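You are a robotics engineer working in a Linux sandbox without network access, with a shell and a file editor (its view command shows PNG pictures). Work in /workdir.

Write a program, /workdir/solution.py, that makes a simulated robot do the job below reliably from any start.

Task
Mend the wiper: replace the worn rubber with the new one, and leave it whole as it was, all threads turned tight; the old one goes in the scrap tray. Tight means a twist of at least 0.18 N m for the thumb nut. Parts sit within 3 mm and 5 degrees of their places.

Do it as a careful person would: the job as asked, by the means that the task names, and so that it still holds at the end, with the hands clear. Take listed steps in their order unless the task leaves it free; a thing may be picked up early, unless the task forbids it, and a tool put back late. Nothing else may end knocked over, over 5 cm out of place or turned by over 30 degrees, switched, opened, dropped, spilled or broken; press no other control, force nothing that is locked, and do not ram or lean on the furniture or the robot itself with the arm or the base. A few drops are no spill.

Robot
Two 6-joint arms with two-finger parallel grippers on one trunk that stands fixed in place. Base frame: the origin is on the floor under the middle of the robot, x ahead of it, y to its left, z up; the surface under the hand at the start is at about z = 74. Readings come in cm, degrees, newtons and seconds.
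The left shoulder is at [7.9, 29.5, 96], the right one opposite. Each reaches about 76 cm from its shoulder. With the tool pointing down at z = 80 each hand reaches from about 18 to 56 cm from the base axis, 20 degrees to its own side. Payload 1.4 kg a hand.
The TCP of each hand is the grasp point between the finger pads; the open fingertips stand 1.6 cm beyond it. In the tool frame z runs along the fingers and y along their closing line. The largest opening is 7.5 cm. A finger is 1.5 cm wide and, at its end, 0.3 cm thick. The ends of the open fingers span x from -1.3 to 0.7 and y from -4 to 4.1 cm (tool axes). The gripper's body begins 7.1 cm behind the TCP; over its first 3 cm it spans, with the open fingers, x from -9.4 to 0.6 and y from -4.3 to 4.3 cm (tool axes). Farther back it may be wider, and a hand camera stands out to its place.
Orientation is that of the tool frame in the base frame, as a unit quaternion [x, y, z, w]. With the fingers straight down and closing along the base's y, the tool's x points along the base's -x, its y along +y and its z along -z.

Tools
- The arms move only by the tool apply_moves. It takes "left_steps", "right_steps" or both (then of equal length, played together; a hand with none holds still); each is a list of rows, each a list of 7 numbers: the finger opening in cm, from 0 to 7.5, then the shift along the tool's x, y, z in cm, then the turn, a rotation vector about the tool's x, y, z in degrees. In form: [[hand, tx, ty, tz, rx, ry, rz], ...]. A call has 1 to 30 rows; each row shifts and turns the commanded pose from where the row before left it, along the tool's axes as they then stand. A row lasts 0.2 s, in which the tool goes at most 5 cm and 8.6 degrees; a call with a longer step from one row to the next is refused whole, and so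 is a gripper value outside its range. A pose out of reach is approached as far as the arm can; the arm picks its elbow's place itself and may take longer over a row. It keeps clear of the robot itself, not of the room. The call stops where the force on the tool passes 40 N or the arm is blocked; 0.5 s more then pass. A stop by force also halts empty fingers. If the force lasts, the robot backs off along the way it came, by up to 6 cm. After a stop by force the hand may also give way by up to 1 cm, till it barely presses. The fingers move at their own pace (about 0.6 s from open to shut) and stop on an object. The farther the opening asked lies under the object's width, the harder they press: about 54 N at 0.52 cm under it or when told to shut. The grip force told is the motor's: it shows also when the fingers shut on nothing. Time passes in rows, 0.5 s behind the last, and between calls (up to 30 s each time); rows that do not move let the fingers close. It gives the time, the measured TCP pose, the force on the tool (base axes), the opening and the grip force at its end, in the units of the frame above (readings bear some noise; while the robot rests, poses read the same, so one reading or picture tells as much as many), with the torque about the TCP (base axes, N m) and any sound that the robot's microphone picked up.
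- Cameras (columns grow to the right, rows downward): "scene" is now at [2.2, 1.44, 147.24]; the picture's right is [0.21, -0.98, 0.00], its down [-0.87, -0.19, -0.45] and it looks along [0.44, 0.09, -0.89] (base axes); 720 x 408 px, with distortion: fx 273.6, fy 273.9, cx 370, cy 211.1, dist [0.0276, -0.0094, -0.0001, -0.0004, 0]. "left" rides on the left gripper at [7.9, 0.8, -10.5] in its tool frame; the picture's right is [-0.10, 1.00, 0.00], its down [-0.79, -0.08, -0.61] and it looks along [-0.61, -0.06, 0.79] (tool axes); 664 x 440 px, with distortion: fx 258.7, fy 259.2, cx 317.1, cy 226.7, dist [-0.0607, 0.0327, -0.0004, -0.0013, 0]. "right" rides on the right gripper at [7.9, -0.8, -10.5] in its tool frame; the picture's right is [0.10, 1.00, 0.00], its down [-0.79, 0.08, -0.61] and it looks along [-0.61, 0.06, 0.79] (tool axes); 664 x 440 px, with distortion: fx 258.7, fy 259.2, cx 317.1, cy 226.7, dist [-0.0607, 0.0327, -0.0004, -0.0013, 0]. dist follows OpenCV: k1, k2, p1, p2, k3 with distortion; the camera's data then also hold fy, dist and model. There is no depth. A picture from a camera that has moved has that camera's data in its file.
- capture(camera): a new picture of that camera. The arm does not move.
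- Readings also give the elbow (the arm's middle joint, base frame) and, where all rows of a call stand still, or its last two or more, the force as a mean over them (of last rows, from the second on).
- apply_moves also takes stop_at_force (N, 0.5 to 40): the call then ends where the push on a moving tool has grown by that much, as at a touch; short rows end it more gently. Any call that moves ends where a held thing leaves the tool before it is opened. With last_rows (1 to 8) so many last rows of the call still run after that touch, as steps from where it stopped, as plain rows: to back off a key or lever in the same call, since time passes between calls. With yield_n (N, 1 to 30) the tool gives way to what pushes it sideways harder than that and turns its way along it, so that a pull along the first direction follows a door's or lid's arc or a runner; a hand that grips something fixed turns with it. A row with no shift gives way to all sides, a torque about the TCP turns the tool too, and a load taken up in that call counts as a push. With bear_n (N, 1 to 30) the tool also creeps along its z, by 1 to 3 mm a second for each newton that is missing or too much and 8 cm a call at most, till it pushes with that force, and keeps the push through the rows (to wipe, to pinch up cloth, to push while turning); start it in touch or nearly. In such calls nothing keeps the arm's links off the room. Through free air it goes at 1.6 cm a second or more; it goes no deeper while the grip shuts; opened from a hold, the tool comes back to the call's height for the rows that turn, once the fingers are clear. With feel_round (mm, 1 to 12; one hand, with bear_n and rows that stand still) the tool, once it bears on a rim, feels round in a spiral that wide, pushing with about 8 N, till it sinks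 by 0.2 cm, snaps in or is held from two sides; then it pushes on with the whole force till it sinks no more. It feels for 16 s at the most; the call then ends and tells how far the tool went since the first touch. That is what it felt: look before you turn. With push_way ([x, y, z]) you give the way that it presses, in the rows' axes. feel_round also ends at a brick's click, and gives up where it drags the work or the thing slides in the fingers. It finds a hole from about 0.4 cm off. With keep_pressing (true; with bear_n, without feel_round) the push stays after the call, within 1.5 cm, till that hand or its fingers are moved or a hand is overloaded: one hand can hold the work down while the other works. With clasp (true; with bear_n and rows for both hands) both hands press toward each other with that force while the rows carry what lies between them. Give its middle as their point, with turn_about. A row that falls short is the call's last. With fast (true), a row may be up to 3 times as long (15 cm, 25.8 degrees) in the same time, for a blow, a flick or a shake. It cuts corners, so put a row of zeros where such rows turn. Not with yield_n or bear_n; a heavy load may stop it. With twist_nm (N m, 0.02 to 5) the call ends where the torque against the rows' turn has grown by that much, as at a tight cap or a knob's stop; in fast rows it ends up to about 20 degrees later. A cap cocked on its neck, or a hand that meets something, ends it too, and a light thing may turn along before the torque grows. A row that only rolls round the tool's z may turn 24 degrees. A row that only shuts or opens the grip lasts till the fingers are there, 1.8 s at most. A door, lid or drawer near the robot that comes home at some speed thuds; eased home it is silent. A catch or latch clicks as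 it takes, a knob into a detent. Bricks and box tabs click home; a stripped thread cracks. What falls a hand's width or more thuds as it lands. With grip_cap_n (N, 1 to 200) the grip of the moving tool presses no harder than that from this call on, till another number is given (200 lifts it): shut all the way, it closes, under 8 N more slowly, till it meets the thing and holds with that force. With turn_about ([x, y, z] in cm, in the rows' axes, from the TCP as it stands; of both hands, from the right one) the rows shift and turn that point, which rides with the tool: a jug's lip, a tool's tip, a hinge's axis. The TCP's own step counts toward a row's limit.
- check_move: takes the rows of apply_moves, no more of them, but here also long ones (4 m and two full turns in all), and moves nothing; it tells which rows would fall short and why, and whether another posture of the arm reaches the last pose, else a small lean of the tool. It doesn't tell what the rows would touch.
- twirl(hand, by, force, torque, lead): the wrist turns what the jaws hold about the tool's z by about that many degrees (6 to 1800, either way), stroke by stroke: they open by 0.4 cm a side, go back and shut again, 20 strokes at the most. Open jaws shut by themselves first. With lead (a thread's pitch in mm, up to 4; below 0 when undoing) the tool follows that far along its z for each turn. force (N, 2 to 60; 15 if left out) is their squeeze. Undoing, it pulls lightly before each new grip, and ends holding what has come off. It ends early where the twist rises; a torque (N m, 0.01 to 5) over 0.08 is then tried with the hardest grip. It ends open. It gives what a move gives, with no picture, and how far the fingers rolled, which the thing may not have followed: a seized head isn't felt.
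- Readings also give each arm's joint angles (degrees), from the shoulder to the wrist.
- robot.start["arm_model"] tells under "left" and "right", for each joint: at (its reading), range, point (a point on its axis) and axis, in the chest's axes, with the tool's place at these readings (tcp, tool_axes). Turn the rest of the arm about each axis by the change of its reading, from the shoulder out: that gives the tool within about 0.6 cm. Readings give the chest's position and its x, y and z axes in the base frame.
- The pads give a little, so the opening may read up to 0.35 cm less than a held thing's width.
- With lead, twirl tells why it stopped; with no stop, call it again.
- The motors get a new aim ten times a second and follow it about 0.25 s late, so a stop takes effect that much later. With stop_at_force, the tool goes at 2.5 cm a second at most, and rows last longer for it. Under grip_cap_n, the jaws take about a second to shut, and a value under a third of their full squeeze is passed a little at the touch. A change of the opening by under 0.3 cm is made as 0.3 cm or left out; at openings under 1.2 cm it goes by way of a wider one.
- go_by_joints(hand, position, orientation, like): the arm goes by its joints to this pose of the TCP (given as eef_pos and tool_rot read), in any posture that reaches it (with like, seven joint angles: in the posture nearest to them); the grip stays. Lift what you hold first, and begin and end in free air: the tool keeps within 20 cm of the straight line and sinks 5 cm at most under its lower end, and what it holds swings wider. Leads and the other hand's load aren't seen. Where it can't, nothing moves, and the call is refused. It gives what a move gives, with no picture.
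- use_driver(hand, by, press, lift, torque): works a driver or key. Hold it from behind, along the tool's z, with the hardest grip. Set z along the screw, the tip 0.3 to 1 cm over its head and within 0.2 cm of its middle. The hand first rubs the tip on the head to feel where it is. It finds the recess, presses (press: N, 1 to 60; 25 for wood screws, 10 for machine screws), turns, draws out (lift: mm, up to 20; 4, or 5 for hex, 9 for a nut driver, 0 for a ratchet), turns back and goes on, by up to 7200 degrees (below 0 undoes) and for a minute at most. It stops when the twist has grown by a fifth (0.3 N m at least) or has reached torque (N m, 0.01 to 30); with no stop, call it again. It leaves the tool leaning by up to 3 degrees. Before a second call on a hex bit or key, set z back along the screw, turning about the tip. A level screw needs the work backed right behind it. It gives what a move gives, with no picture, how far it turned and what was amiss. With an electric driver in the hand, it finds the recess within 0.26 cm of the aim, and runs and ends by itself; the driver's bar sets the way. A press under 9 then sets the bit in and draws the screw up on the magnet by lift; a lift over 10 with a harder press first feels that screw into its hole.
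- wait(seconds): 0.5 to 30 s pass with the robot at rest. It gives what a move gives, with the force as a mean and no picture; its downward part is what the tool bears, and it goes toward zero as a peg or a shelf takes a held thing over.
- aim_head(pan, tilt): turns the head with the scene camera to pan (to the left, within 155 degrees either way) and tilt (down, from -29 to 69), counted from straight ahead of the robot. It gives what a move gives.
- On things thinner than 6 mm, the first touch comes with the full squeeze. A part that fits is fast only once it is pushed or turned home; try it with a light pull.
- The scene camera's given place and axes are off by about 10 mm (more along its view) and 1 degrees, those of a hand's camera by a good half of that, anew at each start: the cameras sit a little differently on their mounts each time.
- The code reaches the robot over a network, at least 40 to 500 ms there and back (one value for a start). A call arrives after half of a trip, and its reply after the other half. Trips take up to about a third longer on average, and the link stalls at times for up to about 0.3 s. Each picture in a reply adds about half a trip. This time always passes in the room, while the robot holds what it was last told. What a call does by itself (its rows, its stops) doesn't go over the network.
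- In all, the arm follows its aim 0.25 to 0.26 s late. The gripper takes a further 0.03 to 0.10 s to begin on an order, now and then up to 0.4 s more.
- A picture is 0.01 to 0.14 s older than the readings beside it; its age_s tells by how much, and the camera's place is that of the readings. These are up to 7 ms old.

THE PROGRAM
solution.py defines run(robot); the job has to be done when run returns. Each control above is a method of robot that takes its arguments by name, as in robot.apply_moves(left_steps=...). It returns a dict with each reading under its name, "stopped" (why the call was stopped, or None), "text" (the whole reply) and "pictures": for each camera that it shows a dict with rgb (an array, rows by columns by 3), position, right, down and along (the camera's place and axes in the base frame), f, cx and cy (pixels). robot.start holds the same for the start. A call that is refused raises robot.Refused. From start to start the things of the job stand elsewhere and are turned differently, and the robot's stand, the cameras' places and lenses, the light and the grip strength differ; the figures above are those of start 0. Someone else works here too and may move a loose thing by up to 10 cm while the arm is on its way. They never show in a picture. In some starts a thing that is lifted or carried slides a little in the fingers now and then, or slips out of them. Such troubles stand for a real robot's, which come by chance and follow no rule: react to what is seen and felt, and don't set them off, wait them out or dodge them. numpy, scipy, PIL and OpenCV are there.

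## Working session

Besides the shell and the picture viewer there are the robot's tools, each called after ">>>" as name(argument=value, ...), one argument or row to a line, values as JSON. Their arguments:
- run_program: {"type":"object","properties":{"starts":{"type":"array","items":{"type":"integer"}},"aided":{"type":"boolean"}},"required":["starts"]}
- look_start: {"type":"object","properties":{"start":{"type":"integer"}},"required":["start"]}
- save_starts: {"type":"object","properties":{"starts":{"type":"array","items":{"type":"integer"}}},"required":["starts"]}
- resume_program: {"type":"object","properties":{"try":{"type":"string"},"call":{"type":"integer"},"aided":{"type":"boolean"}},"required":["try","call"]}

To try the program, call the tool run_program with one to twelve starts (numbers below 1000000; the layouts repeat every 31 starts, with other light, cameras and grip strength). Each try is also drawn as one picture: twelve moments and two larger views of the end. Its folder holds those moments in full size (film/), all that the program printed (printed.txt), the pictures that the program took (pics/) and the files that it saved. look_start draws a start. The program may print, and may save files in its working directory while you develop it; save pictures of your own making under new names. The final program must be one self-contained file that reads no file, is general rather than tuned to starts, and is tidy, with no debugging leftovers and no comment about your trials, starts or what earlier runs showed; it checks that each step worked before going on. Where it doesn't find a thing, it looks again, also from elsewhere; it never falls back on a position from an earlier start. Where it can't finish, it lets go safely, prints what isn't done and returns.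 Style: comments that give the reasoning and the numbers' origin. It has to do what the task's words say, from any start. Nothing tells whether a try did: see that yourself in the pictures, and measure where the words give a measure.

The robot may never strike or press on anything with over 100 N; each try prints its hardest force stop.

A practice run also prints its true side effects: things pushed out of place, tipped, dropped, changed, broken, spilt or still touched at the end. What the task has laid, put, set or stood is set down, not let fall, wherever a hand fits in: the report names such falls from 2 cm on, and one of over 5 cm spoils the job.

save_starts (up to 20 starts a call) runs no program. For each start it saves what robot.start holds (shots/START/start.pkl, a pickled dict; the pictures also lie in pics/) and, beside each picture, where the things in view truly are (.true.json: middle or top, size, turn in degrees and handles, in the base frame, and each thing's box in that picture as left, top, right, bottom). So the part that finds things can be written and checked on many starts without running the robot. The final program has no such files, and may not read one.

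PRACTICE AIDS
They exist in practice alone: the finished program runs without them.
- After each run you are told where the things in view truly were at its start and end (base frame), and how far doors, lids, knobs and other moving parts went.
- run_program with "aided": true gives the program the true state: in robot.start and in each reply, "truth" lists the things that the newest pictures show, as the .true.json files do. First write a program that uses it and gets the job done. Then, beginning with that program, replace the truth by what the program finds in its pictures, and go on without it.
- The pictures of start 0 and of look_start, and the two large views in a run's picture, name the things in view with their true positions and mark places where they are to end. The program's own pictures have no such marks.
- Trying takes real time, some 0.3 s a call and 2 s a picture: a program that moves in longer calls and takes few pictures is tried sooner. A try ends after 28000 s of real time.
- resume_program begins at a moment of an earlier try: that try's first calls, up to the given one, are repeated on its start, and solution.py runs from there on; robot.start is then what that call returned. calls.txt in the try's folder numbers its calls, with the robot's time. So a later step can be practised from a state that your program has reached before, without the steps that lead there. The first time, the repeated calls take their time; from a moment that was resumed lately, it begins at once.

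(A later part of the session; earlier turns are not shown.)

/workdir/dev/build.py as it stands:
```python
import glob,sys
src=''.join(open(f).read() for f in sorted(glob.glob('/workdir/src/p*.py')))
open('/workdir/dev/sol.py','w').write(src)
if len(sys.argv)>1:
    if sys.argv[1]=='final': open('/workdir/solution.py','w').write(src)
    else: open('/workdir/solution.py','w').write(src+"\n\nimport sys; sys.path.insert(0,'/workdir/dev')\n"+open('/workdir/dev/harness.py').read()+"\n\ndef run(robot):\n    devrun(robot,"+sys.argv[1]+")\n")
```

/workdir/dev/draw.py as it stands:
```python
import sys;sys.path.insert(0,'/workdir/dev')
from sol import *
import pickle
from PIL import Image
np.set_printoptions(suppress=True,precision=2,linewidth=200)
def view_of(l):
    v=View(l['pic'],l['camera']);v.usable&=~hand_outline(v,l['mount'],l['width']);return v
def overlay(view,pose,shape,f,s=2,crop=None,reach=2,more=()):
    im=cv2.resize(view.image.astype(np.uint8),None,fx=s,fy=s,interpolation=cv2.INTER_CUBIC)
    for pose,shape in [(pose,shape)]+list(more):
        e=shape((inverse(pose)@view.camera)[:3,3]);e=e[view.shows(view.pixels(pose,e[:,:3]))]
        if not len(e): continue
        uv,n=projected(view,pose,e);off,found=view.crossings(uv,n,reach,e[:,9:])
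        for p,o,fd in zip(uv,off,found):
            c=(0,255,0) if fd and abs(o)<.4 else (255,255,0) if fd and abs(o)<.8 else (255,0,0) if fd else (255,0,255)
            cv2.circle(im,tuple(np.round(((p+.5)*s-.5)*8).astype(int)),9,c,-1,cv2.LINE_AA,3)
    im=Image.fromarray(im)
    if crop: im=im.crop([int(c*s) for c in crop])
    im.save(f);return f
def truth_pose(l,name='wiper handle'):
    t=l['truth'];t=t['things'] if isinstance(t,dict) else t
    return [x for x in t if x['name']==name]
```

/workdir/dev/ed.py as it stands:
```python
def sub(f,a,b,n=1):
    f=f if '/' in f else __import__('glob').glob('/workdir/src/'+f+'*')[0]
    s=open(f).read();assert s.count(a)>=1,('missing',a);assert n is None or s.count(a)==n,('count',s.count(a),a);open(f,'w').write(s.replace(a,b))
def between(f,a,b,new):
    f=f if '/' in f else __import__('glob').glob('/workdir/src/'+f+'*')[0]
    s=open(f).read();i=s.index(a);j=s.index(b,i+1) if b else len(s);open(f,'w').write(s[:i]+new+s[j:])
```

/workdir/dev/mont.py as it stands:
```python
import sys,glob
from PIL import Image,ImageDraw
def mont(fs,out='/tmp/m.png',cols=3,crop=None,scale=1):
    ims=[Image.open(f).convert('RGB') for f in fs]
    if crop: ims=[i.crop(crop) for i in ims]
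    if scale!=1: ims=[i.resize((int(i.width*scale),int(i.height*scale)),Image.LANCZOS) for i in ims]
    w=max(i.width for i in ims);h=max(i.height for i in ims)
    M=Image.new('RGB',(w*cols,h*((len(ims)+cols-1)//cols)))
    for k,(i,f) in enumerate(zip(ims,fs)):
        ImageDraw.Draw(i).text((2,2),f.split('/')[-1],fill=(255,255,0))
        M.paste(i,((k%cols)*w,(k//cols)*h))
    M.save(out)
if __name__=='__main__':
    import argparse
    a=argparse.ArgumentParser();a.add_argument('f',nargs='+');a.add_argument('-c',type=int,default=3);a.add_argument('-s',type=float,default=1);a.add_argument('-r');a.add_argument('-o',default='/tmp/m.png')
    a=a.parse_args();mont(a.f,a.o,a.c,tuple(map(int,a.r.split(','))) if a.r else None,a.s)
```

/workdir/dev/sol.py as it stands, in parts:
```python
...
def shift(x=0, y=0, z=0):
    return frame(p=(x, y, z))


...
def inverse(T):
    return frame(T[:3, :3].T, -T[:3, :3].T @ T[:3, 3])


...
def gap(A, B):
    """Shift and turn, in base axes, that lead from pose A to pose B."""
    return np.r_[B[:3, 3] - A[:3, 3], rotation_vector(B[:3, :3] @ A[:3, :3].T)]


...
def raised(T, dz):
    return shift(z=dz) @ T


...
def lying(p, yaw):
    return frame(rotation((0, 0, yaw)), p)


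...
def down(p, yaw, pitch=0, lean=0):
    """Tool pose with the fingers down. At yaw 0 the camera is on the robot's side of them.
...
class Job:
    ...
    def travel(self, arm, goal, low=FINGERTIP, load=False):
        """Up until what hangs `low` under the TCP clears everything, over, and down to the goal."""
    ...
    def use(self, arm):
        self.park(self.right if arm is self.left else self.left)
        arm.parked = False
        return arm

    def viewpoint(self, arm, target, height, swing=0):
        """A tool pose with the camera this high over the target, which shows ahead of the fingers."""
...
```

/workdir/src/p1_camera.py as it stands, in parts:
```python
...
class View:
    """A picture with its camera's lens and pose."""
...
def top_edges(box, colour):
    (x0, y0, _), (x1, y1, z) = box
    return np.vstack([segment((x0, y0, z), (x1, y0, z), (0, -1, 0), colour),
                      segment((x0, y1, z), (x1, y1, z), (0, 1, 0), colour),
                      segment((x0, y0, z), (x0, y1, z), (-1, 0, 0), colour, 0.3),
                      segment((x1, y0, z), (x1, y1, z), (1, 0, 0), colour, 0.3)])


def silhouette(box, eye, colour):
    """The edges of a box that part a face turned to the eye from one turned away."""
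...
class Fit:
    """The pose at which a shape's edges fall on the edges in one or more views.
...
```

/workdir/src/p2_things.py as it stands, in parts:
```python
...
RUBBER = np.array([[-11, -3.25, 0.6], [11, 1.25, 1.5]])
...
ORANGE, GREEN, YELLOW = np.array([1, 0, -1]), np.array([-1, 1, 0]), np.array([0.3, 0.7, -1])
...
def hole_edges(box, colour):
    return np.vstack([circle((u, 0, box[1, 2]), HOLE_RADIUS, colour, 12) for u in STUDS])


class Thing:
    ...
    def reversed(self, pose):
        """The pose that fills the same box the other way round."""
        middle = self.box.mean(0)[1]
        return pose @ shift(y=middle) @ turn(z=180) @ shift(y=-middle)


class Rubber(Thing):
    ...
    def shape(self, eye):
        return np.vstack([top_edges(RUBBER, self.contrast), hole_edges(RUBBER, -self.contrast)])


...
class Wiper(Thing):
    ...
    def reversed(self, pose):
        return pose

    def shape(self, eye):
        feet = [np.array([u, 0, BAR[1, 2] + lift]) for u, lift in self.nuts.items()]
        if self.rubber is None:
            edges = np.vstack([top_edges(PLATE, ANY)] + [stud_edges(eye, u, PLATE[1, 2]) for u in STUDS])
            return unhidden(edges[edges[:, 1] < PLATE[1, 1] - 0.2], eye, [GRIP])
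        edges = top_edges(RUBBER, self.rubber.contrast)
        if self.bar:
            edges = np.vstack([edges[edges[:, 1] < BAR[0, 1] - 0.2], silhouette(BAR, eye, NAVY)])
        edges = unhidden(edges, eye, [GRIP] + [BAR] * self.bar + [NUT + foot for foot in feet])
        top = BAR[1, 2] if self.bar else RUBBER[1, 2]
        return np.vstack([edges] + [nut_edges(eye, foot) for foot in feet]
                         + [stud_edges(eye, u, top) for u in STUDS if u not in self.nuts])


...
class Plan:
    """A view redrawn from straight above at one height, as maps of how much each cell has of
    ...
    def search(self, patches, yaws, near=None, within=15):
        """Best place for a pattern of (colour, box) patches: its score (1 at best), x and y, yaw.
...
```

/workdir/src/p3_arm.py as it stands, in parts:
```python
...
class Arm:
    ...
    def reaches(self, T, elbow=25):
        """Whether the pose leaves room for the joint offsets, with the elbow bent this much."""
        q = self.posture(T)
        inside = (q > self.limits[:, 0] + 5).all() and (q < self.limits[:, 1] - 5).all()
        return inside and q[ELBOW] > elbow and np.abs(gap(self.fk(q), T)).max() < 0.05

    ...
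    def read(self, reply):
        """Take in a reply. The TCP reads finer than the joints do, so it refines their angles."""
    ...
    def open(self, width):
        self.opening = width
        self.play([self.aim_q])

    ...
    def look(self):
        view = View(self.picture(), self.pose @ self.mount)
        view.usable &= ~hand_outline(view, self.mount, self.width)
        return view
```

View /tmp/m.png

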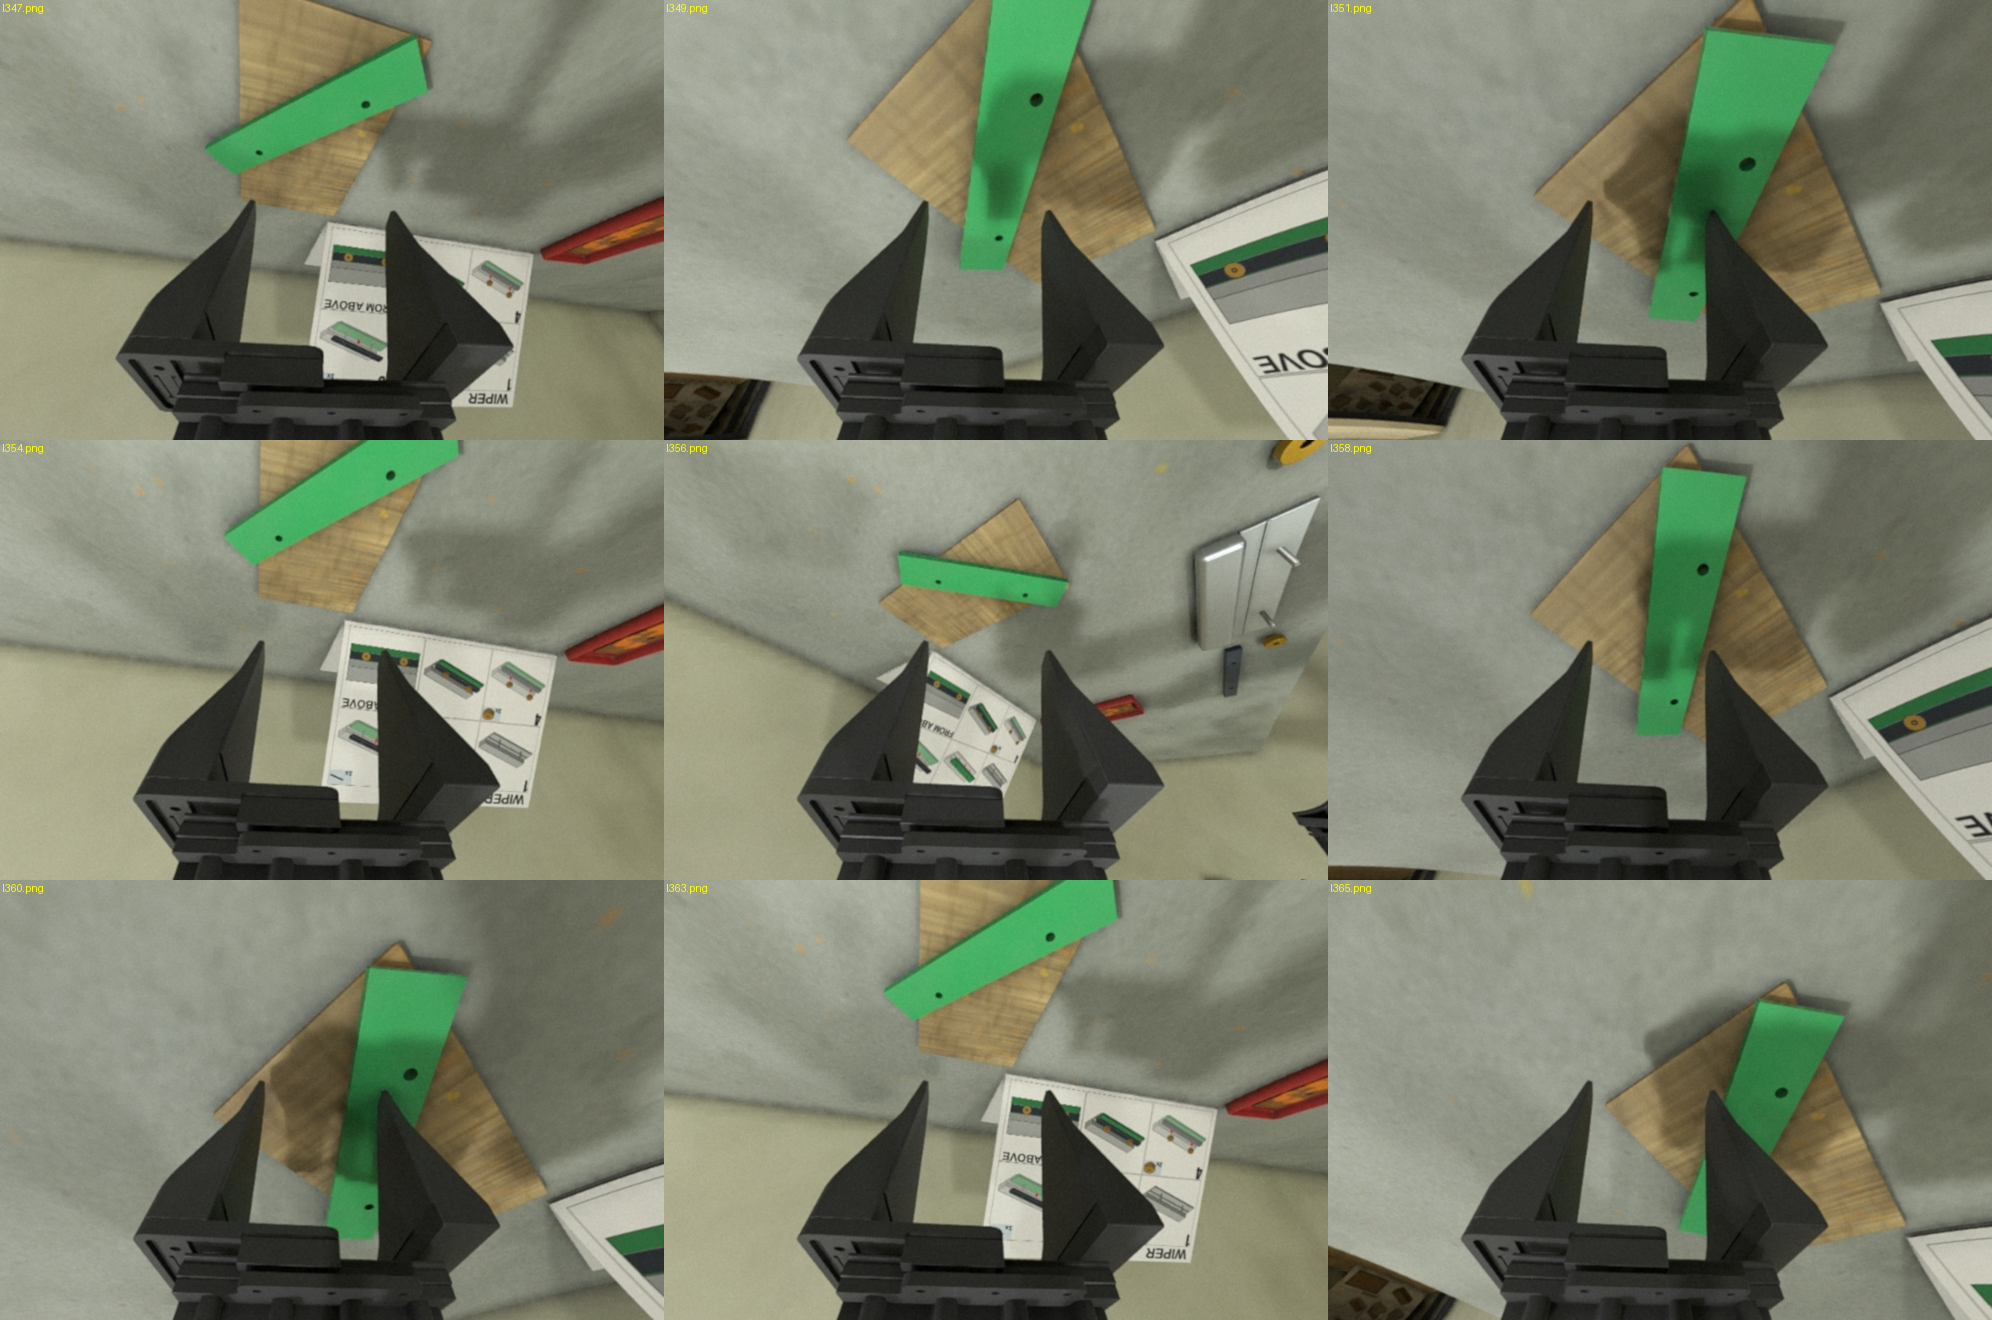

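```bash
cd /workdir; python3 - <<'E'
import sys;sys.path.insert(0,'/workdir/dev')
from draw import *
from mont import mont
L=pickle.load(open('runs/037_start29/log.pkl','rb'))
r=Rubber("new rubber", "green", GREEN)
T0=lying((60.9,-21.1,74),-47)@shift(y=1)
fs=[]
for l in L[:9]:
    v=view_of(l);sc,pl,yaw=Plan(v,1.5).search(r.patches,range(-180,180,3))
    G=lying((*pl,74),yaw)
    f=max((Fit([v],r.shape,g,(3,3,3,8,8,8),(20,14,10,8,6,4,3,2,2,1.5)) for g in(G,r.reversed(G))),key=lambda f:f.merit)
    cam=T0@inverse(f.pose)@v.camera
    print(l['n'],l['q'].round(0),'%.2f %.2f'%(sc,f.share),'pose',gap(T0,f.pose),' cam err',gap(v.camera,cam),'told err',gap(View(l['pic']).camera,cam), np.sqrt(np.diag(np.linalg.inv(f.certainty))))
    fs.append(overlay(v,f.pose,r.shape,'/tmp/o%d.png'%l['n'],2,(150,0,500,330)))
mont(fs[:6],cols=3)
E
```

```text
347 [11. 41. 68. 45. 89.  4.] 0.95 0.86 pose [-2.2  -0.42 -0.4   6.93 -5.65  0.56]  cam err [ 4.47  3.36  2.03 -6.93  5.65 -0.56] told err [ 2.87  2.1   1.76 -9.7  10.82  0.55] [0.01 0.06 0.07 0.78 0.43 0.22]
349 [ 6. 65. 39. 61. 91. 53.] 0.99 0.96 pose [-0.52 -0.5   1.02  0.85 -0.66  0.11]  cam err [ 0.72  0.77 -0.95 -0.85  0.66 -0.11] told err [-1.39  0.11 -1.7  -3.23  6.01  1.7 ] [0.03 0.03 0.04 0.85 0.21 0.08]
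351 [ 7. 72. 30. 65. 95. 57.] 0.82 0.50 pose [ 1.2   0.5   1.24 11.97  0.38  1.69]  cam err [ -1.1    2.41  -2.6  -11.97  -0.38  -1.69] told err [ -3.16   1.8   -2.98 -14.18   4.57  -0.49] [0.02 0.04 0.04 0.93 0.24 0.1 ]
354 [10. 43. 64. 49. 90.  5.] 0.51 0.85 pose [-7.88 -1.33 -4.74  4.79  2.88  0.37]  cam err [ 6.52  3.65  4.29 -4.79 -2.88 -0.37] told err [ 4.99  2.48  4.45 -7.36  1.81  0.48] [0.04 0.08 0.15 1.22 0.75 0.34]
356 [ -2.  37.  57.  67.  75. -45.] 0.98 0.93 pose [-1.98 -0.79 -0.19  6.82 -6.35 -0.05]  cam err [ 5.47  4.51  3.6  -6.82  6.35  0.05] told err [ 4.43  3.59  3.35 -8.34 11.68  0.79] [0.02 0.06 0.06 0.59 0.82 0.54]
358 [ 5. 67. 37. 66. 85. 54.] 0.97 0.98 pose [-1.06 -0.21  0.23  2.3  -1.07  0.4 ]  cam err [ 1.42  1.   -0.19 -2.3   1.07 -0.4 ] told err [-0.7   0.47 -0.71 -4.36  6.52  1.52] [0.01 0.03 0.03 0.94 0.21 0.08]
360 [ 5. 73. 31. 68. 85. 55.] 0.73 0.60 pose [  -0.08   -0.85    0.36    3.64   18.68 -177.22]  cam err [ 23.54 -13.03  -1.34  -3.64 -18.68 177.22] told err [ 21.63 -13.52  -1.3  -10.91 -21.38 177.97] [0.03 0.06 0.07 1.4  0.42 0.16]
363 [10. 42. 69. 46. 90.  5.] 0.57 0.87 pose [-7.38 -1.27 -4.52  5.83  0.36  0.14]  cam err [ 7.21  3.93  4.57 -5.83 -0.36 -0.14] told err [ 5.64  2.75  4.69 -8.45  4.61  0.75] [0.01 0.05 0.06 0.84 0.46 0.2 ]
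365 [ 6. 69. 37. 75. 90. 54.] 0.44 0.96 pose [-0.17 -0.36  1.23  6.65 -6.61  0.32]  cam err [ 2.1   2.35 -0.2  -6.65  6.61 -0.32] told err [ 0.05  1.76 -0.18 -8.35 11.96  1.69] [0.04 0.07 0.08 1.49 0.68 0.21]
```

View /tmp/m.png

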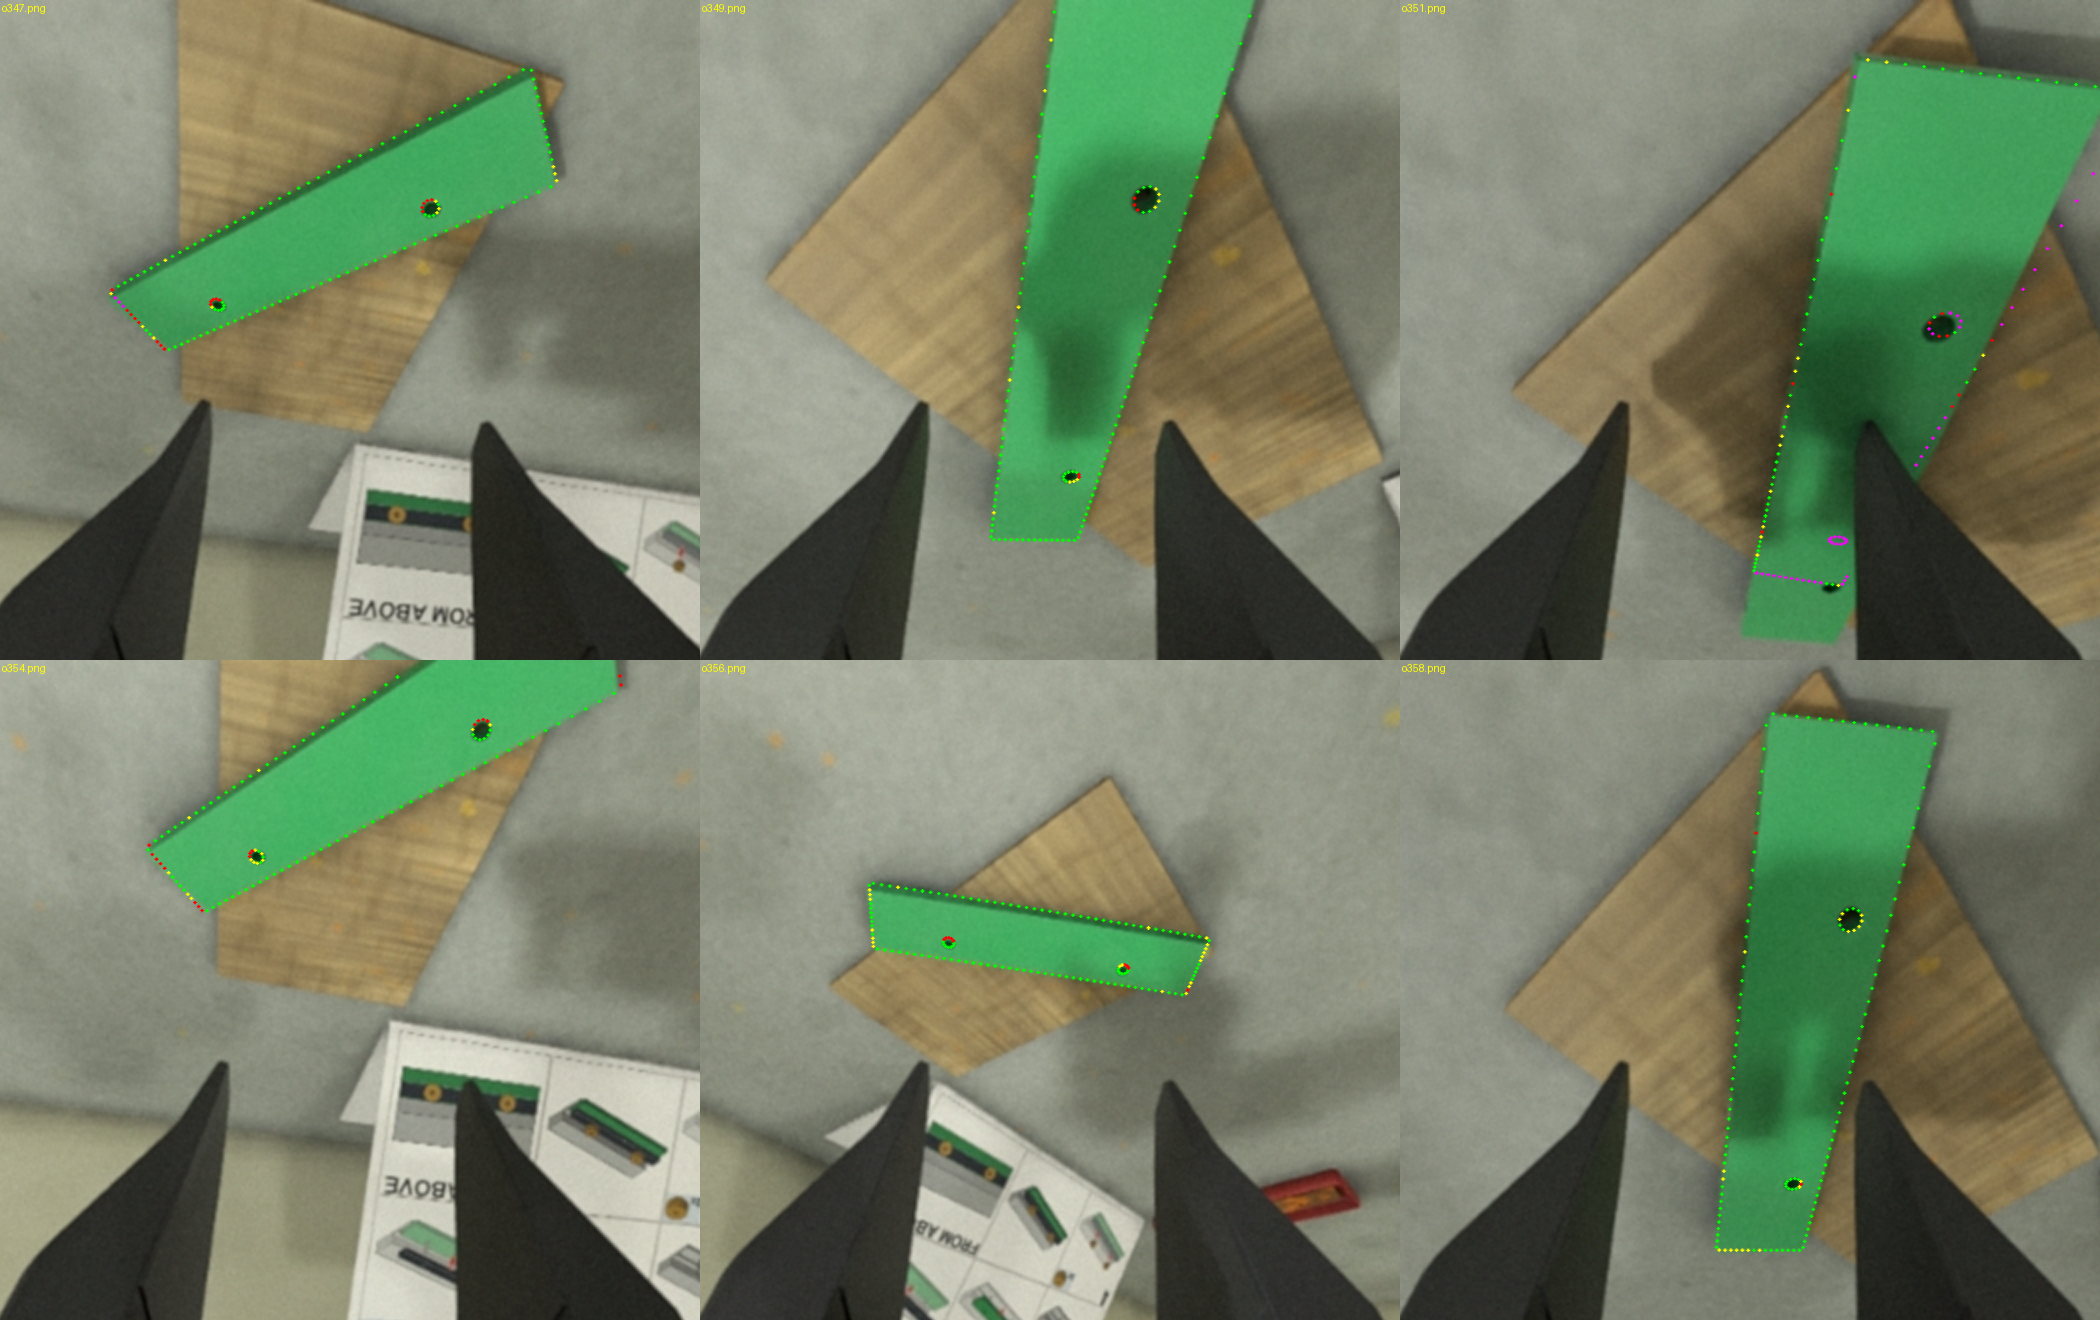

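```bash
cd /workdir; ls runs/037_start29 runs/037_start29/film runs/037_start29/pics | head -60; sed -n 344,365p runs/037_start29/calls.txt; python3 - <<'E'
import sys;sys.path.insert(0,'/workdir/dev')
from draw import *
L=pickle.load(open('runs/037_start29/log.pkl','rb'))
for l in L[:9]:
    c=View(l['pic']).camera
    print(l['n'],l['q'].round(1),'age',l['pic'].get('age_s'),'told along',c[:3,2],'model along',l['camera'][:3,2],l['width'],[x['centre'] for x in truth_pose(l,'new rubber')])
E
```

```text
runs/037_start29:
calls.txt
ck_6.pkl
film
film.png
log.pkl
pics
printed.txt
solution.py

runs/037_start29/film:
00_0s.png
01_30s.png
02_62s.png
03_86s.png
04_112s.png
05_153s.png
06_218s.png
07_272s.png
08_342s.png
09_429s.png
10_562s.png
11_674s.png

runs/037_start29/pics:
392_right.json
392_right.png
394_right.json
394_right.png
396_right.json
396_right.png
399_right.json
399_right.png
401_right.json
401_right.png
404_right.json
404_right.png
406_right.json
406_right.png
409_right.json
409_right.png
411_right.json
411_right.png
413_right.json
413_right.png
415_right.json
415_right.png
417_right.json
417_right.png
419_right.json
419_right.png
421_right.json
421_right.png
423_right.json
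423_right.png
425_right.json
425_right.png
427_right.json
427_right.png
430_right.json
344 605.5 s apply_moves
345 606.7 s apply_moves
346 610.0 s apply_moves
347 610.1 s capture
348 612.7 s apply_moves
349 612.8 s capture
350 615.7 s apply_moves
351 615.8 s capture
352 616.8 s go_by_joints
353 619.0 s apply_moves
354 619.1 s capture
355 621.2 s apply_moves
356 621.3 s capture
357 624.7 s apply_moves
358 624.8 s capture
359 627.4 s apply_moves
360 627.7 s capture
361 628.6 s go_by_joints
362 631.1 s apply_moves
363 631.2 s capture
364 634.0 s apply_moves
365 634.1 s capture
347 [11.2 41.  67.8 44.6 89.3  4.4] age 0.125 told along [ 0.88  0.2  -0.43] model along [ 0.83  0.19 -0.52] 7.46 [[60.9, -21.1, 75.0]]
349 [ 6.  64.5 39.1 60.7 91.5 53. ] age 0.123 told along [ 0.65 -0.41 -0.64] model along [ 0.61 -0.41 -0.68] 6.48 [[60.9, -21.1, 75.0]]
351 [ 7.4 72.5 30.4 65.4 95.5 56.5] age 0.115 told along [ 0.59 -0.48 -0.65] model along [ 0.55 -0.49 -0.68] 6.48 [[60.9, -21.1, 75.0]]
354 [ 9.7 42.9 64.4 49.4 89.8  4.7] age 0.123 told along [ 0.85  0.16 -0.49] model along [ 0.81  0.15 -0.57] 6.48 [[60.9, -21.1, 75.0]]
356 [ -1.6  37.   57.4  67.1  74.6 -44.8] age 0.102 told along [ 0.58  0.65 -0.48] model along [ 0.53  0.65 -0.55] 6.48 [[60.9, -21.1, 75.0]]
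358 [ 4.8 67.2 36.5 66.4 85.5 54.3] age 0.109 told along [ 0.57 -0.35 -0.74] model along [ 0.51 -0.36 -0.78] 6.48 [[60.9, -21.1, 75.0]]
360 [ 5.3 73.4 30.7 68.2 84.7 55.1] age 0.104 told along [ 0.53 -0.35 -0.77] model along [ 0.48 -0.35 -0.8 ] 6.48 [[60.9, -21.1, 75.0]]
363 [10.1 41.7 68.9 46.4 90.   4.7] age 0.112 told along [ 0.85  0.16 -0.49] model along [ 0.81  0.16 -0.57] 6.48 [[60.9, -21.1, 75.0]]
365 [ 6.  68.7 37.3 75.3 90.5 54. ] age 0.101 told along [ 0.43 -0.42 -0.8 ] model along [ 0.38 -0.43 -0.82] 6.48 [[60.9, -21.1, 75.0]]
```

View /workdir/runs/037_start29/film.png

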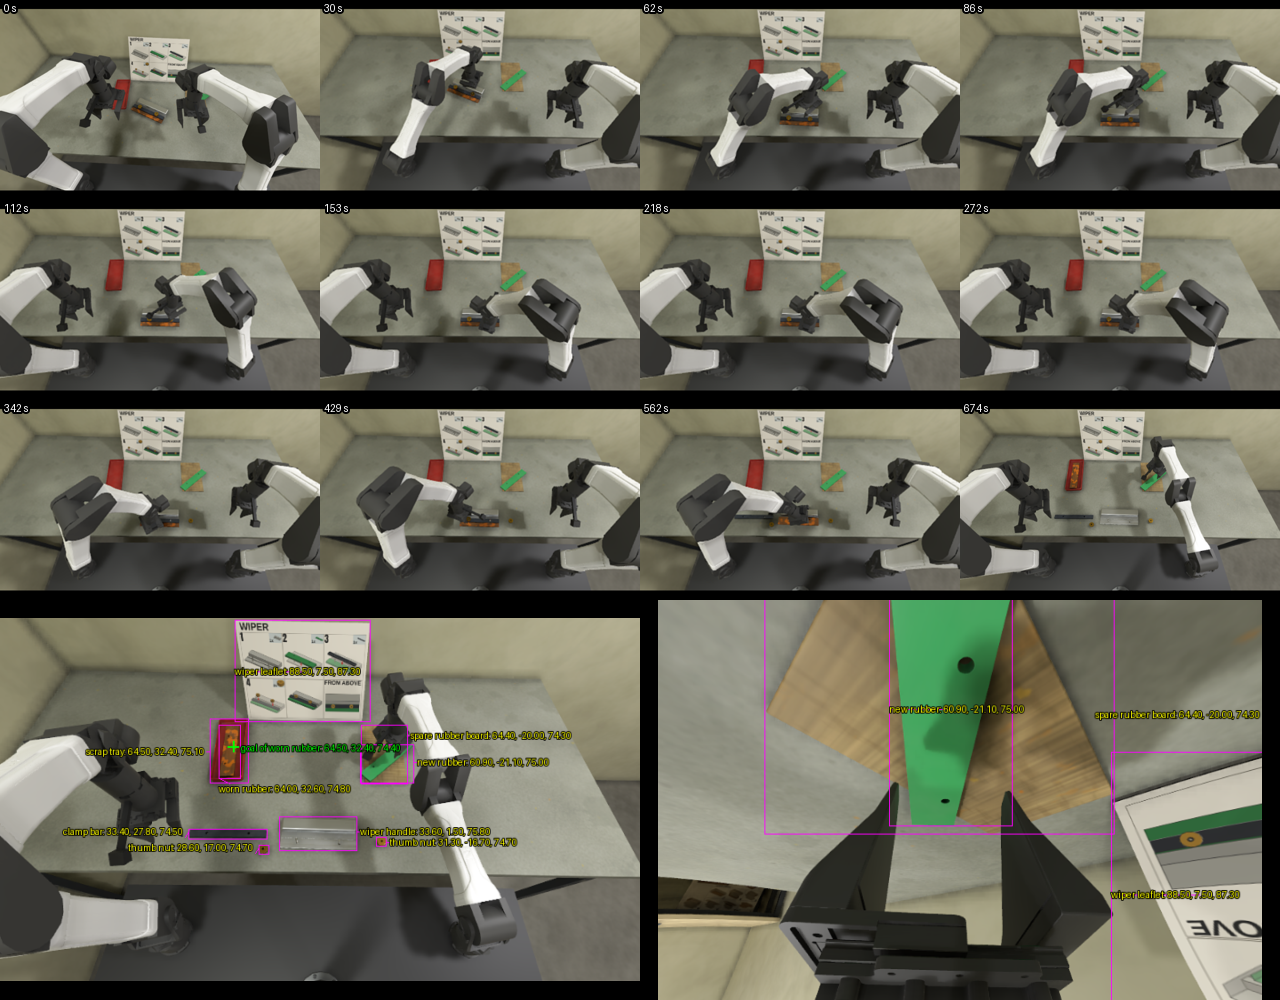

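```bash
cd /workdir; python3 - <<'E'
import sys;sys.path.insert(0,'/workdir/dev')
from draw import *
from mont import mont
L=pickle.load(open('runs/037_start29/log.pkl','rb'))
r=Rubber("new rubber", "green", GREEN)
T0=lying((60.9,-21.1,74),-47)@shift(y=1)
sh=lambda eye:np.vstack([silhouette(RUBBER,eye,GREEN),hole_edges(RUBBER,-GREEN)])
fs=[]
for l in L:
    v=view_of(l);sc,pl,yaw=Plan(v,1.5).search(r.patches,range(-180,180,3))
    G=lying((*pl,74),yaw)
    f=max((Fit([v],sh,shift(z=dz)@g,(3,3,3,8,8,8),(20,14,10,8,6,4,3,2,2,1.5)) for g in(G,r.reversed(G)) for dz in (-2,0,2)),key=lambda f:f.merit)
    print(l['n'],l['q'].round(0),'%.2f %.2f'%(sc,f.share),'pose',gap(T0,f.pose))
    if l['n']>385: fs.append(overlay(v,T0,sh,'/tmp/o%d.png'%l['n'],1))
mont(fs,cols=3)
E
```

```text
347 [11. 41. 68. 45. 89.  4.] 0.95 0.95 pose [-2.21 -0.46 -0.56 -0.92  2.22  0.47]
349 [ 6. 65. 39. 61. 91. 53.] 0.99 0.93 pose [-0.29 -0.55  0.73  0.22 -1.34 -0.19]
351 [ 7. 72. 30. 65. 95. 57.] 0.82 0.88 pose [ 1.53 -0.15  2.02  0.39 -3.64 -0.14]
354 [10. 43. 64. 49. 90.  5.] 0.51 0.96 pose [-7.83 -1.34 -5.11 -2.17  9.13  0.49]
356 [ -2.  37.  57.  67.  75. -45.] 0.98 0.99 pose [-1.93 -0.74 -0.42 -0.84  2.3   0.32]
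358 [ 5. 67. 37. 66. 85. 54.] 0.97 0.93 pose [-0.99 -0.19  0.05  0.8  -0.61  0.16]
360 [ 5. 73. 31. 68. 85. 55.] 0.73 0.89 pose [ 1.35 -0.06  2.08  2.65 -6.39  0.49]
363 [10. 42. 69. 46. 90.  5.] 0.57 0.95 pose [-7.44 -1.32 -4.67 -1.97  8.17  0.43]
365 [ 6. 69. 37. 75. 90. 54.] 0.44 0.94 pose [ 0.15 -0.38  0.85  5.47 -5.98  0.14]
367 [11. 45. 72. 49. 90.  5.] 0.62 0.97 pose [-4.85 -0.88 -2.6  -1.41  5.7   0.29]
369 [ 12.  50.  49.  74.  89. -34.] 0.95 0.97 pose [-2.12 -0.45 -0.66 -1.61  2.03  0.11]
371 [14. 38. 68. 63. 94. 45.] 0.96 0.97 pose [-1.71 -0.55 -0.95 -0.83  0.52 -0.35]
373 [10. 64. 40. 63. 95. 57.] 0.97 0.89 pose [ 0.22 -0.47  1.32  0.79 -1.94 -0.04]
375 [ 9. 73. 31. 64. 96. 58.] 0.92 0.91 pose [-0.73 -0.63 -0.19  0.85  0.98  0.03]
377 [10. 45. 61. 52. 90.  4.] 0.53 0.96 pose [-7.48 -1.33 -5.   -2.08  9.17  0.45]
379 [ -2.  39.  54.  69.  74. -45.] 0.99 1.00 pose [-1.96 -0.63 -0.38 -0.81  2.25  0.49]
381 [ 34.  25.  69.  66. 114.  62.] 0.94 0.98 pose [-1.8  -0.84 -1.22  0.02  0.31 -0.21]
383 [ 11.  63.  40.  61. 105.  59.] 0.96 0.94 pose [ 0.15 -0.22  1.52  1.17 -2.66  0.04]
385 [ 11.  73.  32.  59. 105.  59.] 0.86 0.93 pose [-0.92 -0.46 -0.07  0.35  0.84  0.09]
387 [11. 45. 60. 52. 90.  5.] 0.54 0.96 pose [-6.96 -1.66 -4.7  -2.21  8.73  0.04]
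389 [ -1.  39.  52.  70.  75. -45.] 0.98 0.98 pose [-1.98 -0.7  -0.43 -1.25  2.35  0.19]
391 [ 34.  25.  69.  66. 114.  62.] 0.94 0.98 pose [-1.87 -0.85 -1.17 -0.38  0.89 -0.25]
393 [ 11.  64.  39.  61. 105.  59.] 0.94 0.94 pose [ 0.5  -0.12  2.12  1.39 -3.41  0.16]
395 [ 11.  72.  31.  59. 105.  58.] 0.80 0.94 pose [-0.78 -0.38 -0.18  0.79  0.45  0.15]
```

View /tmp/m.png

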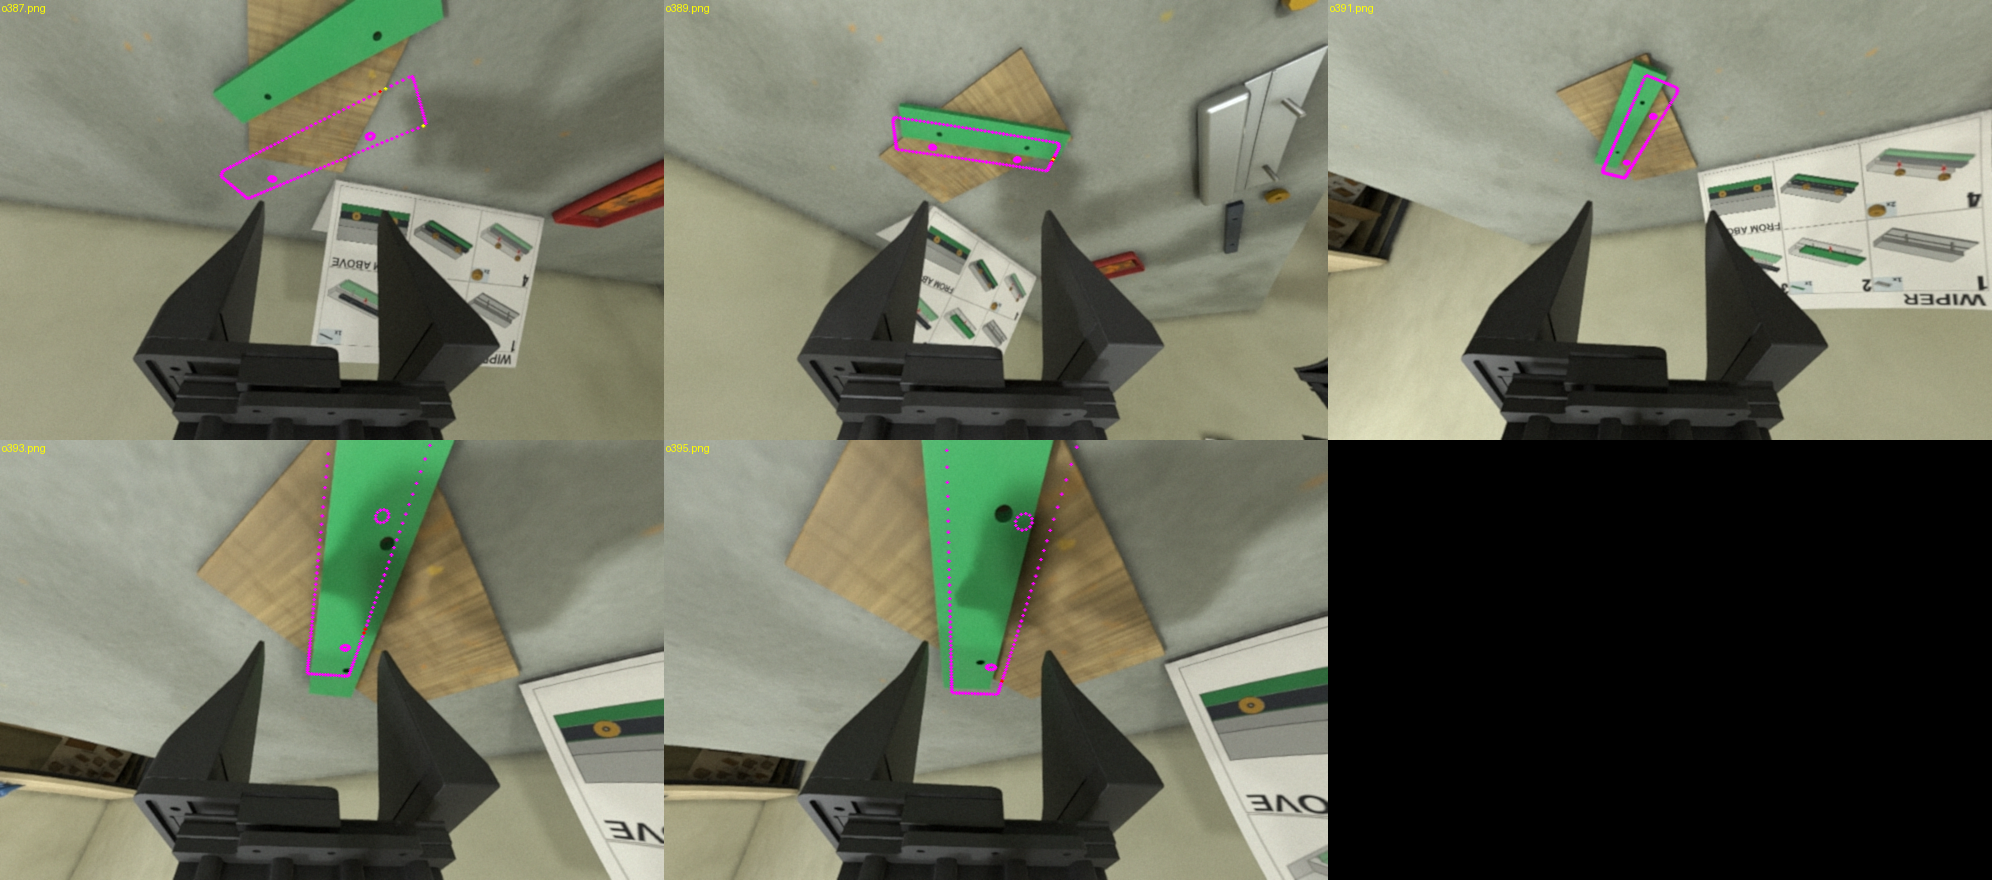

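```bash
cd /workdir; python3 - <<'E'
import sys;sys.path.insert(0,'dev')
from ed import *
sub('p2','''        return np.vstack([top_edges(RUBBER, self.contrast), hole_edges(RUBBER, -self.contrast)])''','''        return np.vstack([self.outline(eye), hole_edges(RUBBER, -self.contrast)])

    def outline(self, eye):
        """The new rubber's sides are as green as its top; the worn one's are nearly black."""
        if self.colour == "green":
            return silhouette(RUBBER, eye, self.contrast)
        return top_edges(RUBBER, self.contrast)''')
sub('p2',"edges = top_edges(RUBBER, self.rubber.contrast)","edges = self.rubber.outline(eye)")
E
cat > dev/a1.py <<'E'
A=job.right;r=job.new;T0=lying((60.9,-21.1,74),-47)@shift(y=1)
def shots(tag,n=6):
    print(tag,'t %.2f'%robot.t,'q-aim',A.q-A.aim_q)
    for k in range(n):
        v=A.look();sc,pl,yaw=Plan(v,1.5).search(r.patches,range(-57,-36,3),(60,-21)) if 0 else (0,0,0);V.append((tag,robot.t,v,View(robot.last['pictures']['right']).camera))
    A.read(robot.wait(seconds=1));print('  after wait q-aim',A.q-A.aim_q);V.append((tag+'w',robot.t,A.look(),View(robot.last['pictures']['right']).camera))
V=[];job.use(A);vp=job.viewpoint(A,(60.9,-21.1,75),21);hover=raised(T0@down((-.28,-1,2.28),180,-10),6)
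if not A.reaches(hover): hover=raised(T0@down((-.28,-1,2.28),0,-10),6)
job.travel(A,vp);shots('vp',2);job.travel(A,hover);shots('hover');job.travel(A,vp);shots('back')
for tag,t,v,told in V:
    sc,pl,yaw=Plan(v,1.5).search(r.patches,range(-180,180,6));G=lying((*pl,74),yaw)
    f=max((Fit([v],r.shape,shift(z=dz)@g,(3,3,3,8,8,8),(20,14,10,8,6,4,3,2,2,1.5)) for g in(G,r.reversed(G)) for dz in (-2,0,2)),key=lambda f:f.merit)
    print(tag,'%.2f %.2f'%(t,f.share),gap(T0,f.pose),gap(v.camera,told))
E
python3 dev/build.py "first=6,last=5,ckpt='036_start29',after='a1.py'"
```

```text
(no output)
```

>>> resume_program(
  try="036_start29",
  call=344,
  aided=true,
)

```text
start 29: the program ran to its end; ended at 624 s after 25 calls; force stops 0; side effects: none; picture: runs/038_start29/film.png
truly, at the start (base frame, cm): wiper handle middle [52.6, 10.2, 75.8], turned -114.0 degrees; new rubber middle [60.9, -21.1, 75.0], turned -47.0 degrees; clamp bar middle [49.9, 11.4, 76.0], turned -114.0 degrees; thumb nut middle [52.3, 16.9, 77.2], turned -114.0 degrees; thumb nut middle [47.5, 5.9, 77.2], turned -114.0 degrees; worn rubber middle [49.0, 11.8, 75.0], turned -114.0 degrees; scrap top [64.4, 32.4, 74.4], turned -86.0 degrees; spare rubber board middle [64.4, -20.0, 74.3], turned -90.0 degrees; scrap tray middle [64.4, 32.4, 75.1], turned -86.0 degrees
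truly, at the end (base frame, cm): wiper handle middle [33.6, 1.5, 75.8], turned -91.0 degrees; new rubber middle [60.9, -21.1, 75.0], turned -47.0 degrees; clamp bar middle [33.4, 27.8, 74.5], turned -90.0 degrees; thumb nut middle [28.6, 17.0, 74.7], turned 126.0 degrees; thumb nut middle [31.3, -16.7, 74.7], turned 97.0 degrees; worn rubber middle [64.0, 32.6, 74.8], turned 4.0 degrees; scrap top [64.5, 32.4, 74.4], turned -86.0 degrees; spare rubber board middle [64.4, -20.0, 74.3], turned -90.0 degrees; wiper leaflet middle [88.5, 7.5, 87.3], turned -90.0 degrees; scrap tray middle [64.5, 32.4, 75.1], turned -86.0 degrees
344|0 == end 6
vp t 610.00 q-aim [-0.3  -1.11  1.06 -0.91  0.12  0.85]
  after wait q-aim [-0.29 -1.1   1.05 -0.94  0.12  0.81]
   > 351 apply_moves stops so far: 1 / stopped in row 9 (right hand): the arm was blocked; the commanded pose is now the measured one
hover t 615.10 q-aim [0. 0. 0. 0. 0. 0.]
   > 358 wait stops so far: 1
  after wait q-aim [-0.04 -0.8  -1.82 -0.44 -0.09 -0.03]
   > 360 go_by_joints stops so far: 1
   > 361 apply_moves stops so far: 1
back t 621.20 q-aim [-0.19  2.2  -1.56  1.55  1.34  1.57]
   > 368 wait stops so far: 1
  after wait q-aim [-0.21  2.07 -0.86  0.57  0.65  0.77]
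vp 610.00 0.96 [-2.17 -0.41 -0.57 -0.91  1.96  0.35] [ 1.61  1.23  0.27  2.78 -5.18 -1.3 ]
vp 610.00 0.95 [-2.19 -0.43 -0.55 -0.95  2.25  0.46] [ 1.61  1.22  0.27  2.78 -5.18 -1.3 ]
vpw 612.00 0.94 [-2.17 -0.43 -0.54 -0.91  2.17  0.5 ] [ 1.61  1.24  0.27  2.79 -5.16 -1.33]
hover 615.10 0.86 [ 0.29 -0.5   0.99 -0.71 -1.07 -0.4 ] [ 2.11  0.66  0.3   2.29 -5.28 -1.84]
hover 615.10 0.88 [-0.2  -0.54  0.46  0.03 -0.65 -0.23] [ 2.6   0.73  1.05  2.66 -7.43 -1.83]
hover 615.10 0.90 [-1.29 -0.66 -0.7  -0.2   1.86 -0.07] [ 2.85  0.76  1.43  2.79 -8.33 -1.83]
hover 615.10 0.92 [-1.79 -0.72 -1.31  0.1   2.43 -0.06] [ 2.75  0.75  1.4   2.76 -8.   -1.83]
hover 615.10 0.92 [-2.13 -0.76 -1.71  0.09  3.15 -0.04] [ 2.87  0.75  1.55  2.81 -8.39 -1.83]
hover 615.10 0.91 [-2.38 -0.79 -1.97 -0.07  3.79 -0.07] [ 2.87  0.75  1.56  2.82 -8.41 -1.84]
hoverw 618.00 0.93 [-0.83 -0.57 -0.34  0.39  0.8  -0.08] [ 2.16  0.68  0.48  2.33 -5.4  -1.78]
back 621.20 0.96 [-8.47 -1.56 -5.48 -2.28 10.6   0.55] [ 1.63  1.19  0.18  2.76 -5.35 -1.06]
back 621.20 0.95 [-8.44 -1.53 -5.1  -2.14  9.98 -0.07] [ 1.78  1.18  0.1   2.9  -5.81 -0.78]
back 621.20 0.93 [-7.88 -1.54 -4.41 -2.24  9.91 -0.17] [ 1.82  1.14  0.05  3.12 -5.9  -0.53]
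back 621.20 0.95 [-7.06 -1.5  -3.82 -2.24  8.82 -0.39] [ 1.84  1.17  0.05  3.22 -5.92 -0.44]
back 621.20 0.97 [-6.25 -1.38 -3.27 -2.07  7.64 -0.47] [ 1.84  1.17  0.04  3.24 -5.94 -0.42]
back 621.20 0.96 [-5.41 -1.24 -2.68 -1.93  6.45 -0.56] [ 1.85  1.17  0.05  3.25 -5.97 -0.41]
backw 624.00 0.97 [-2.08 -0.38 -0.3  -0.71  2.12  0.52] [ 1.63  1.23  0.17  2.73 -5.24 -1.39]
```

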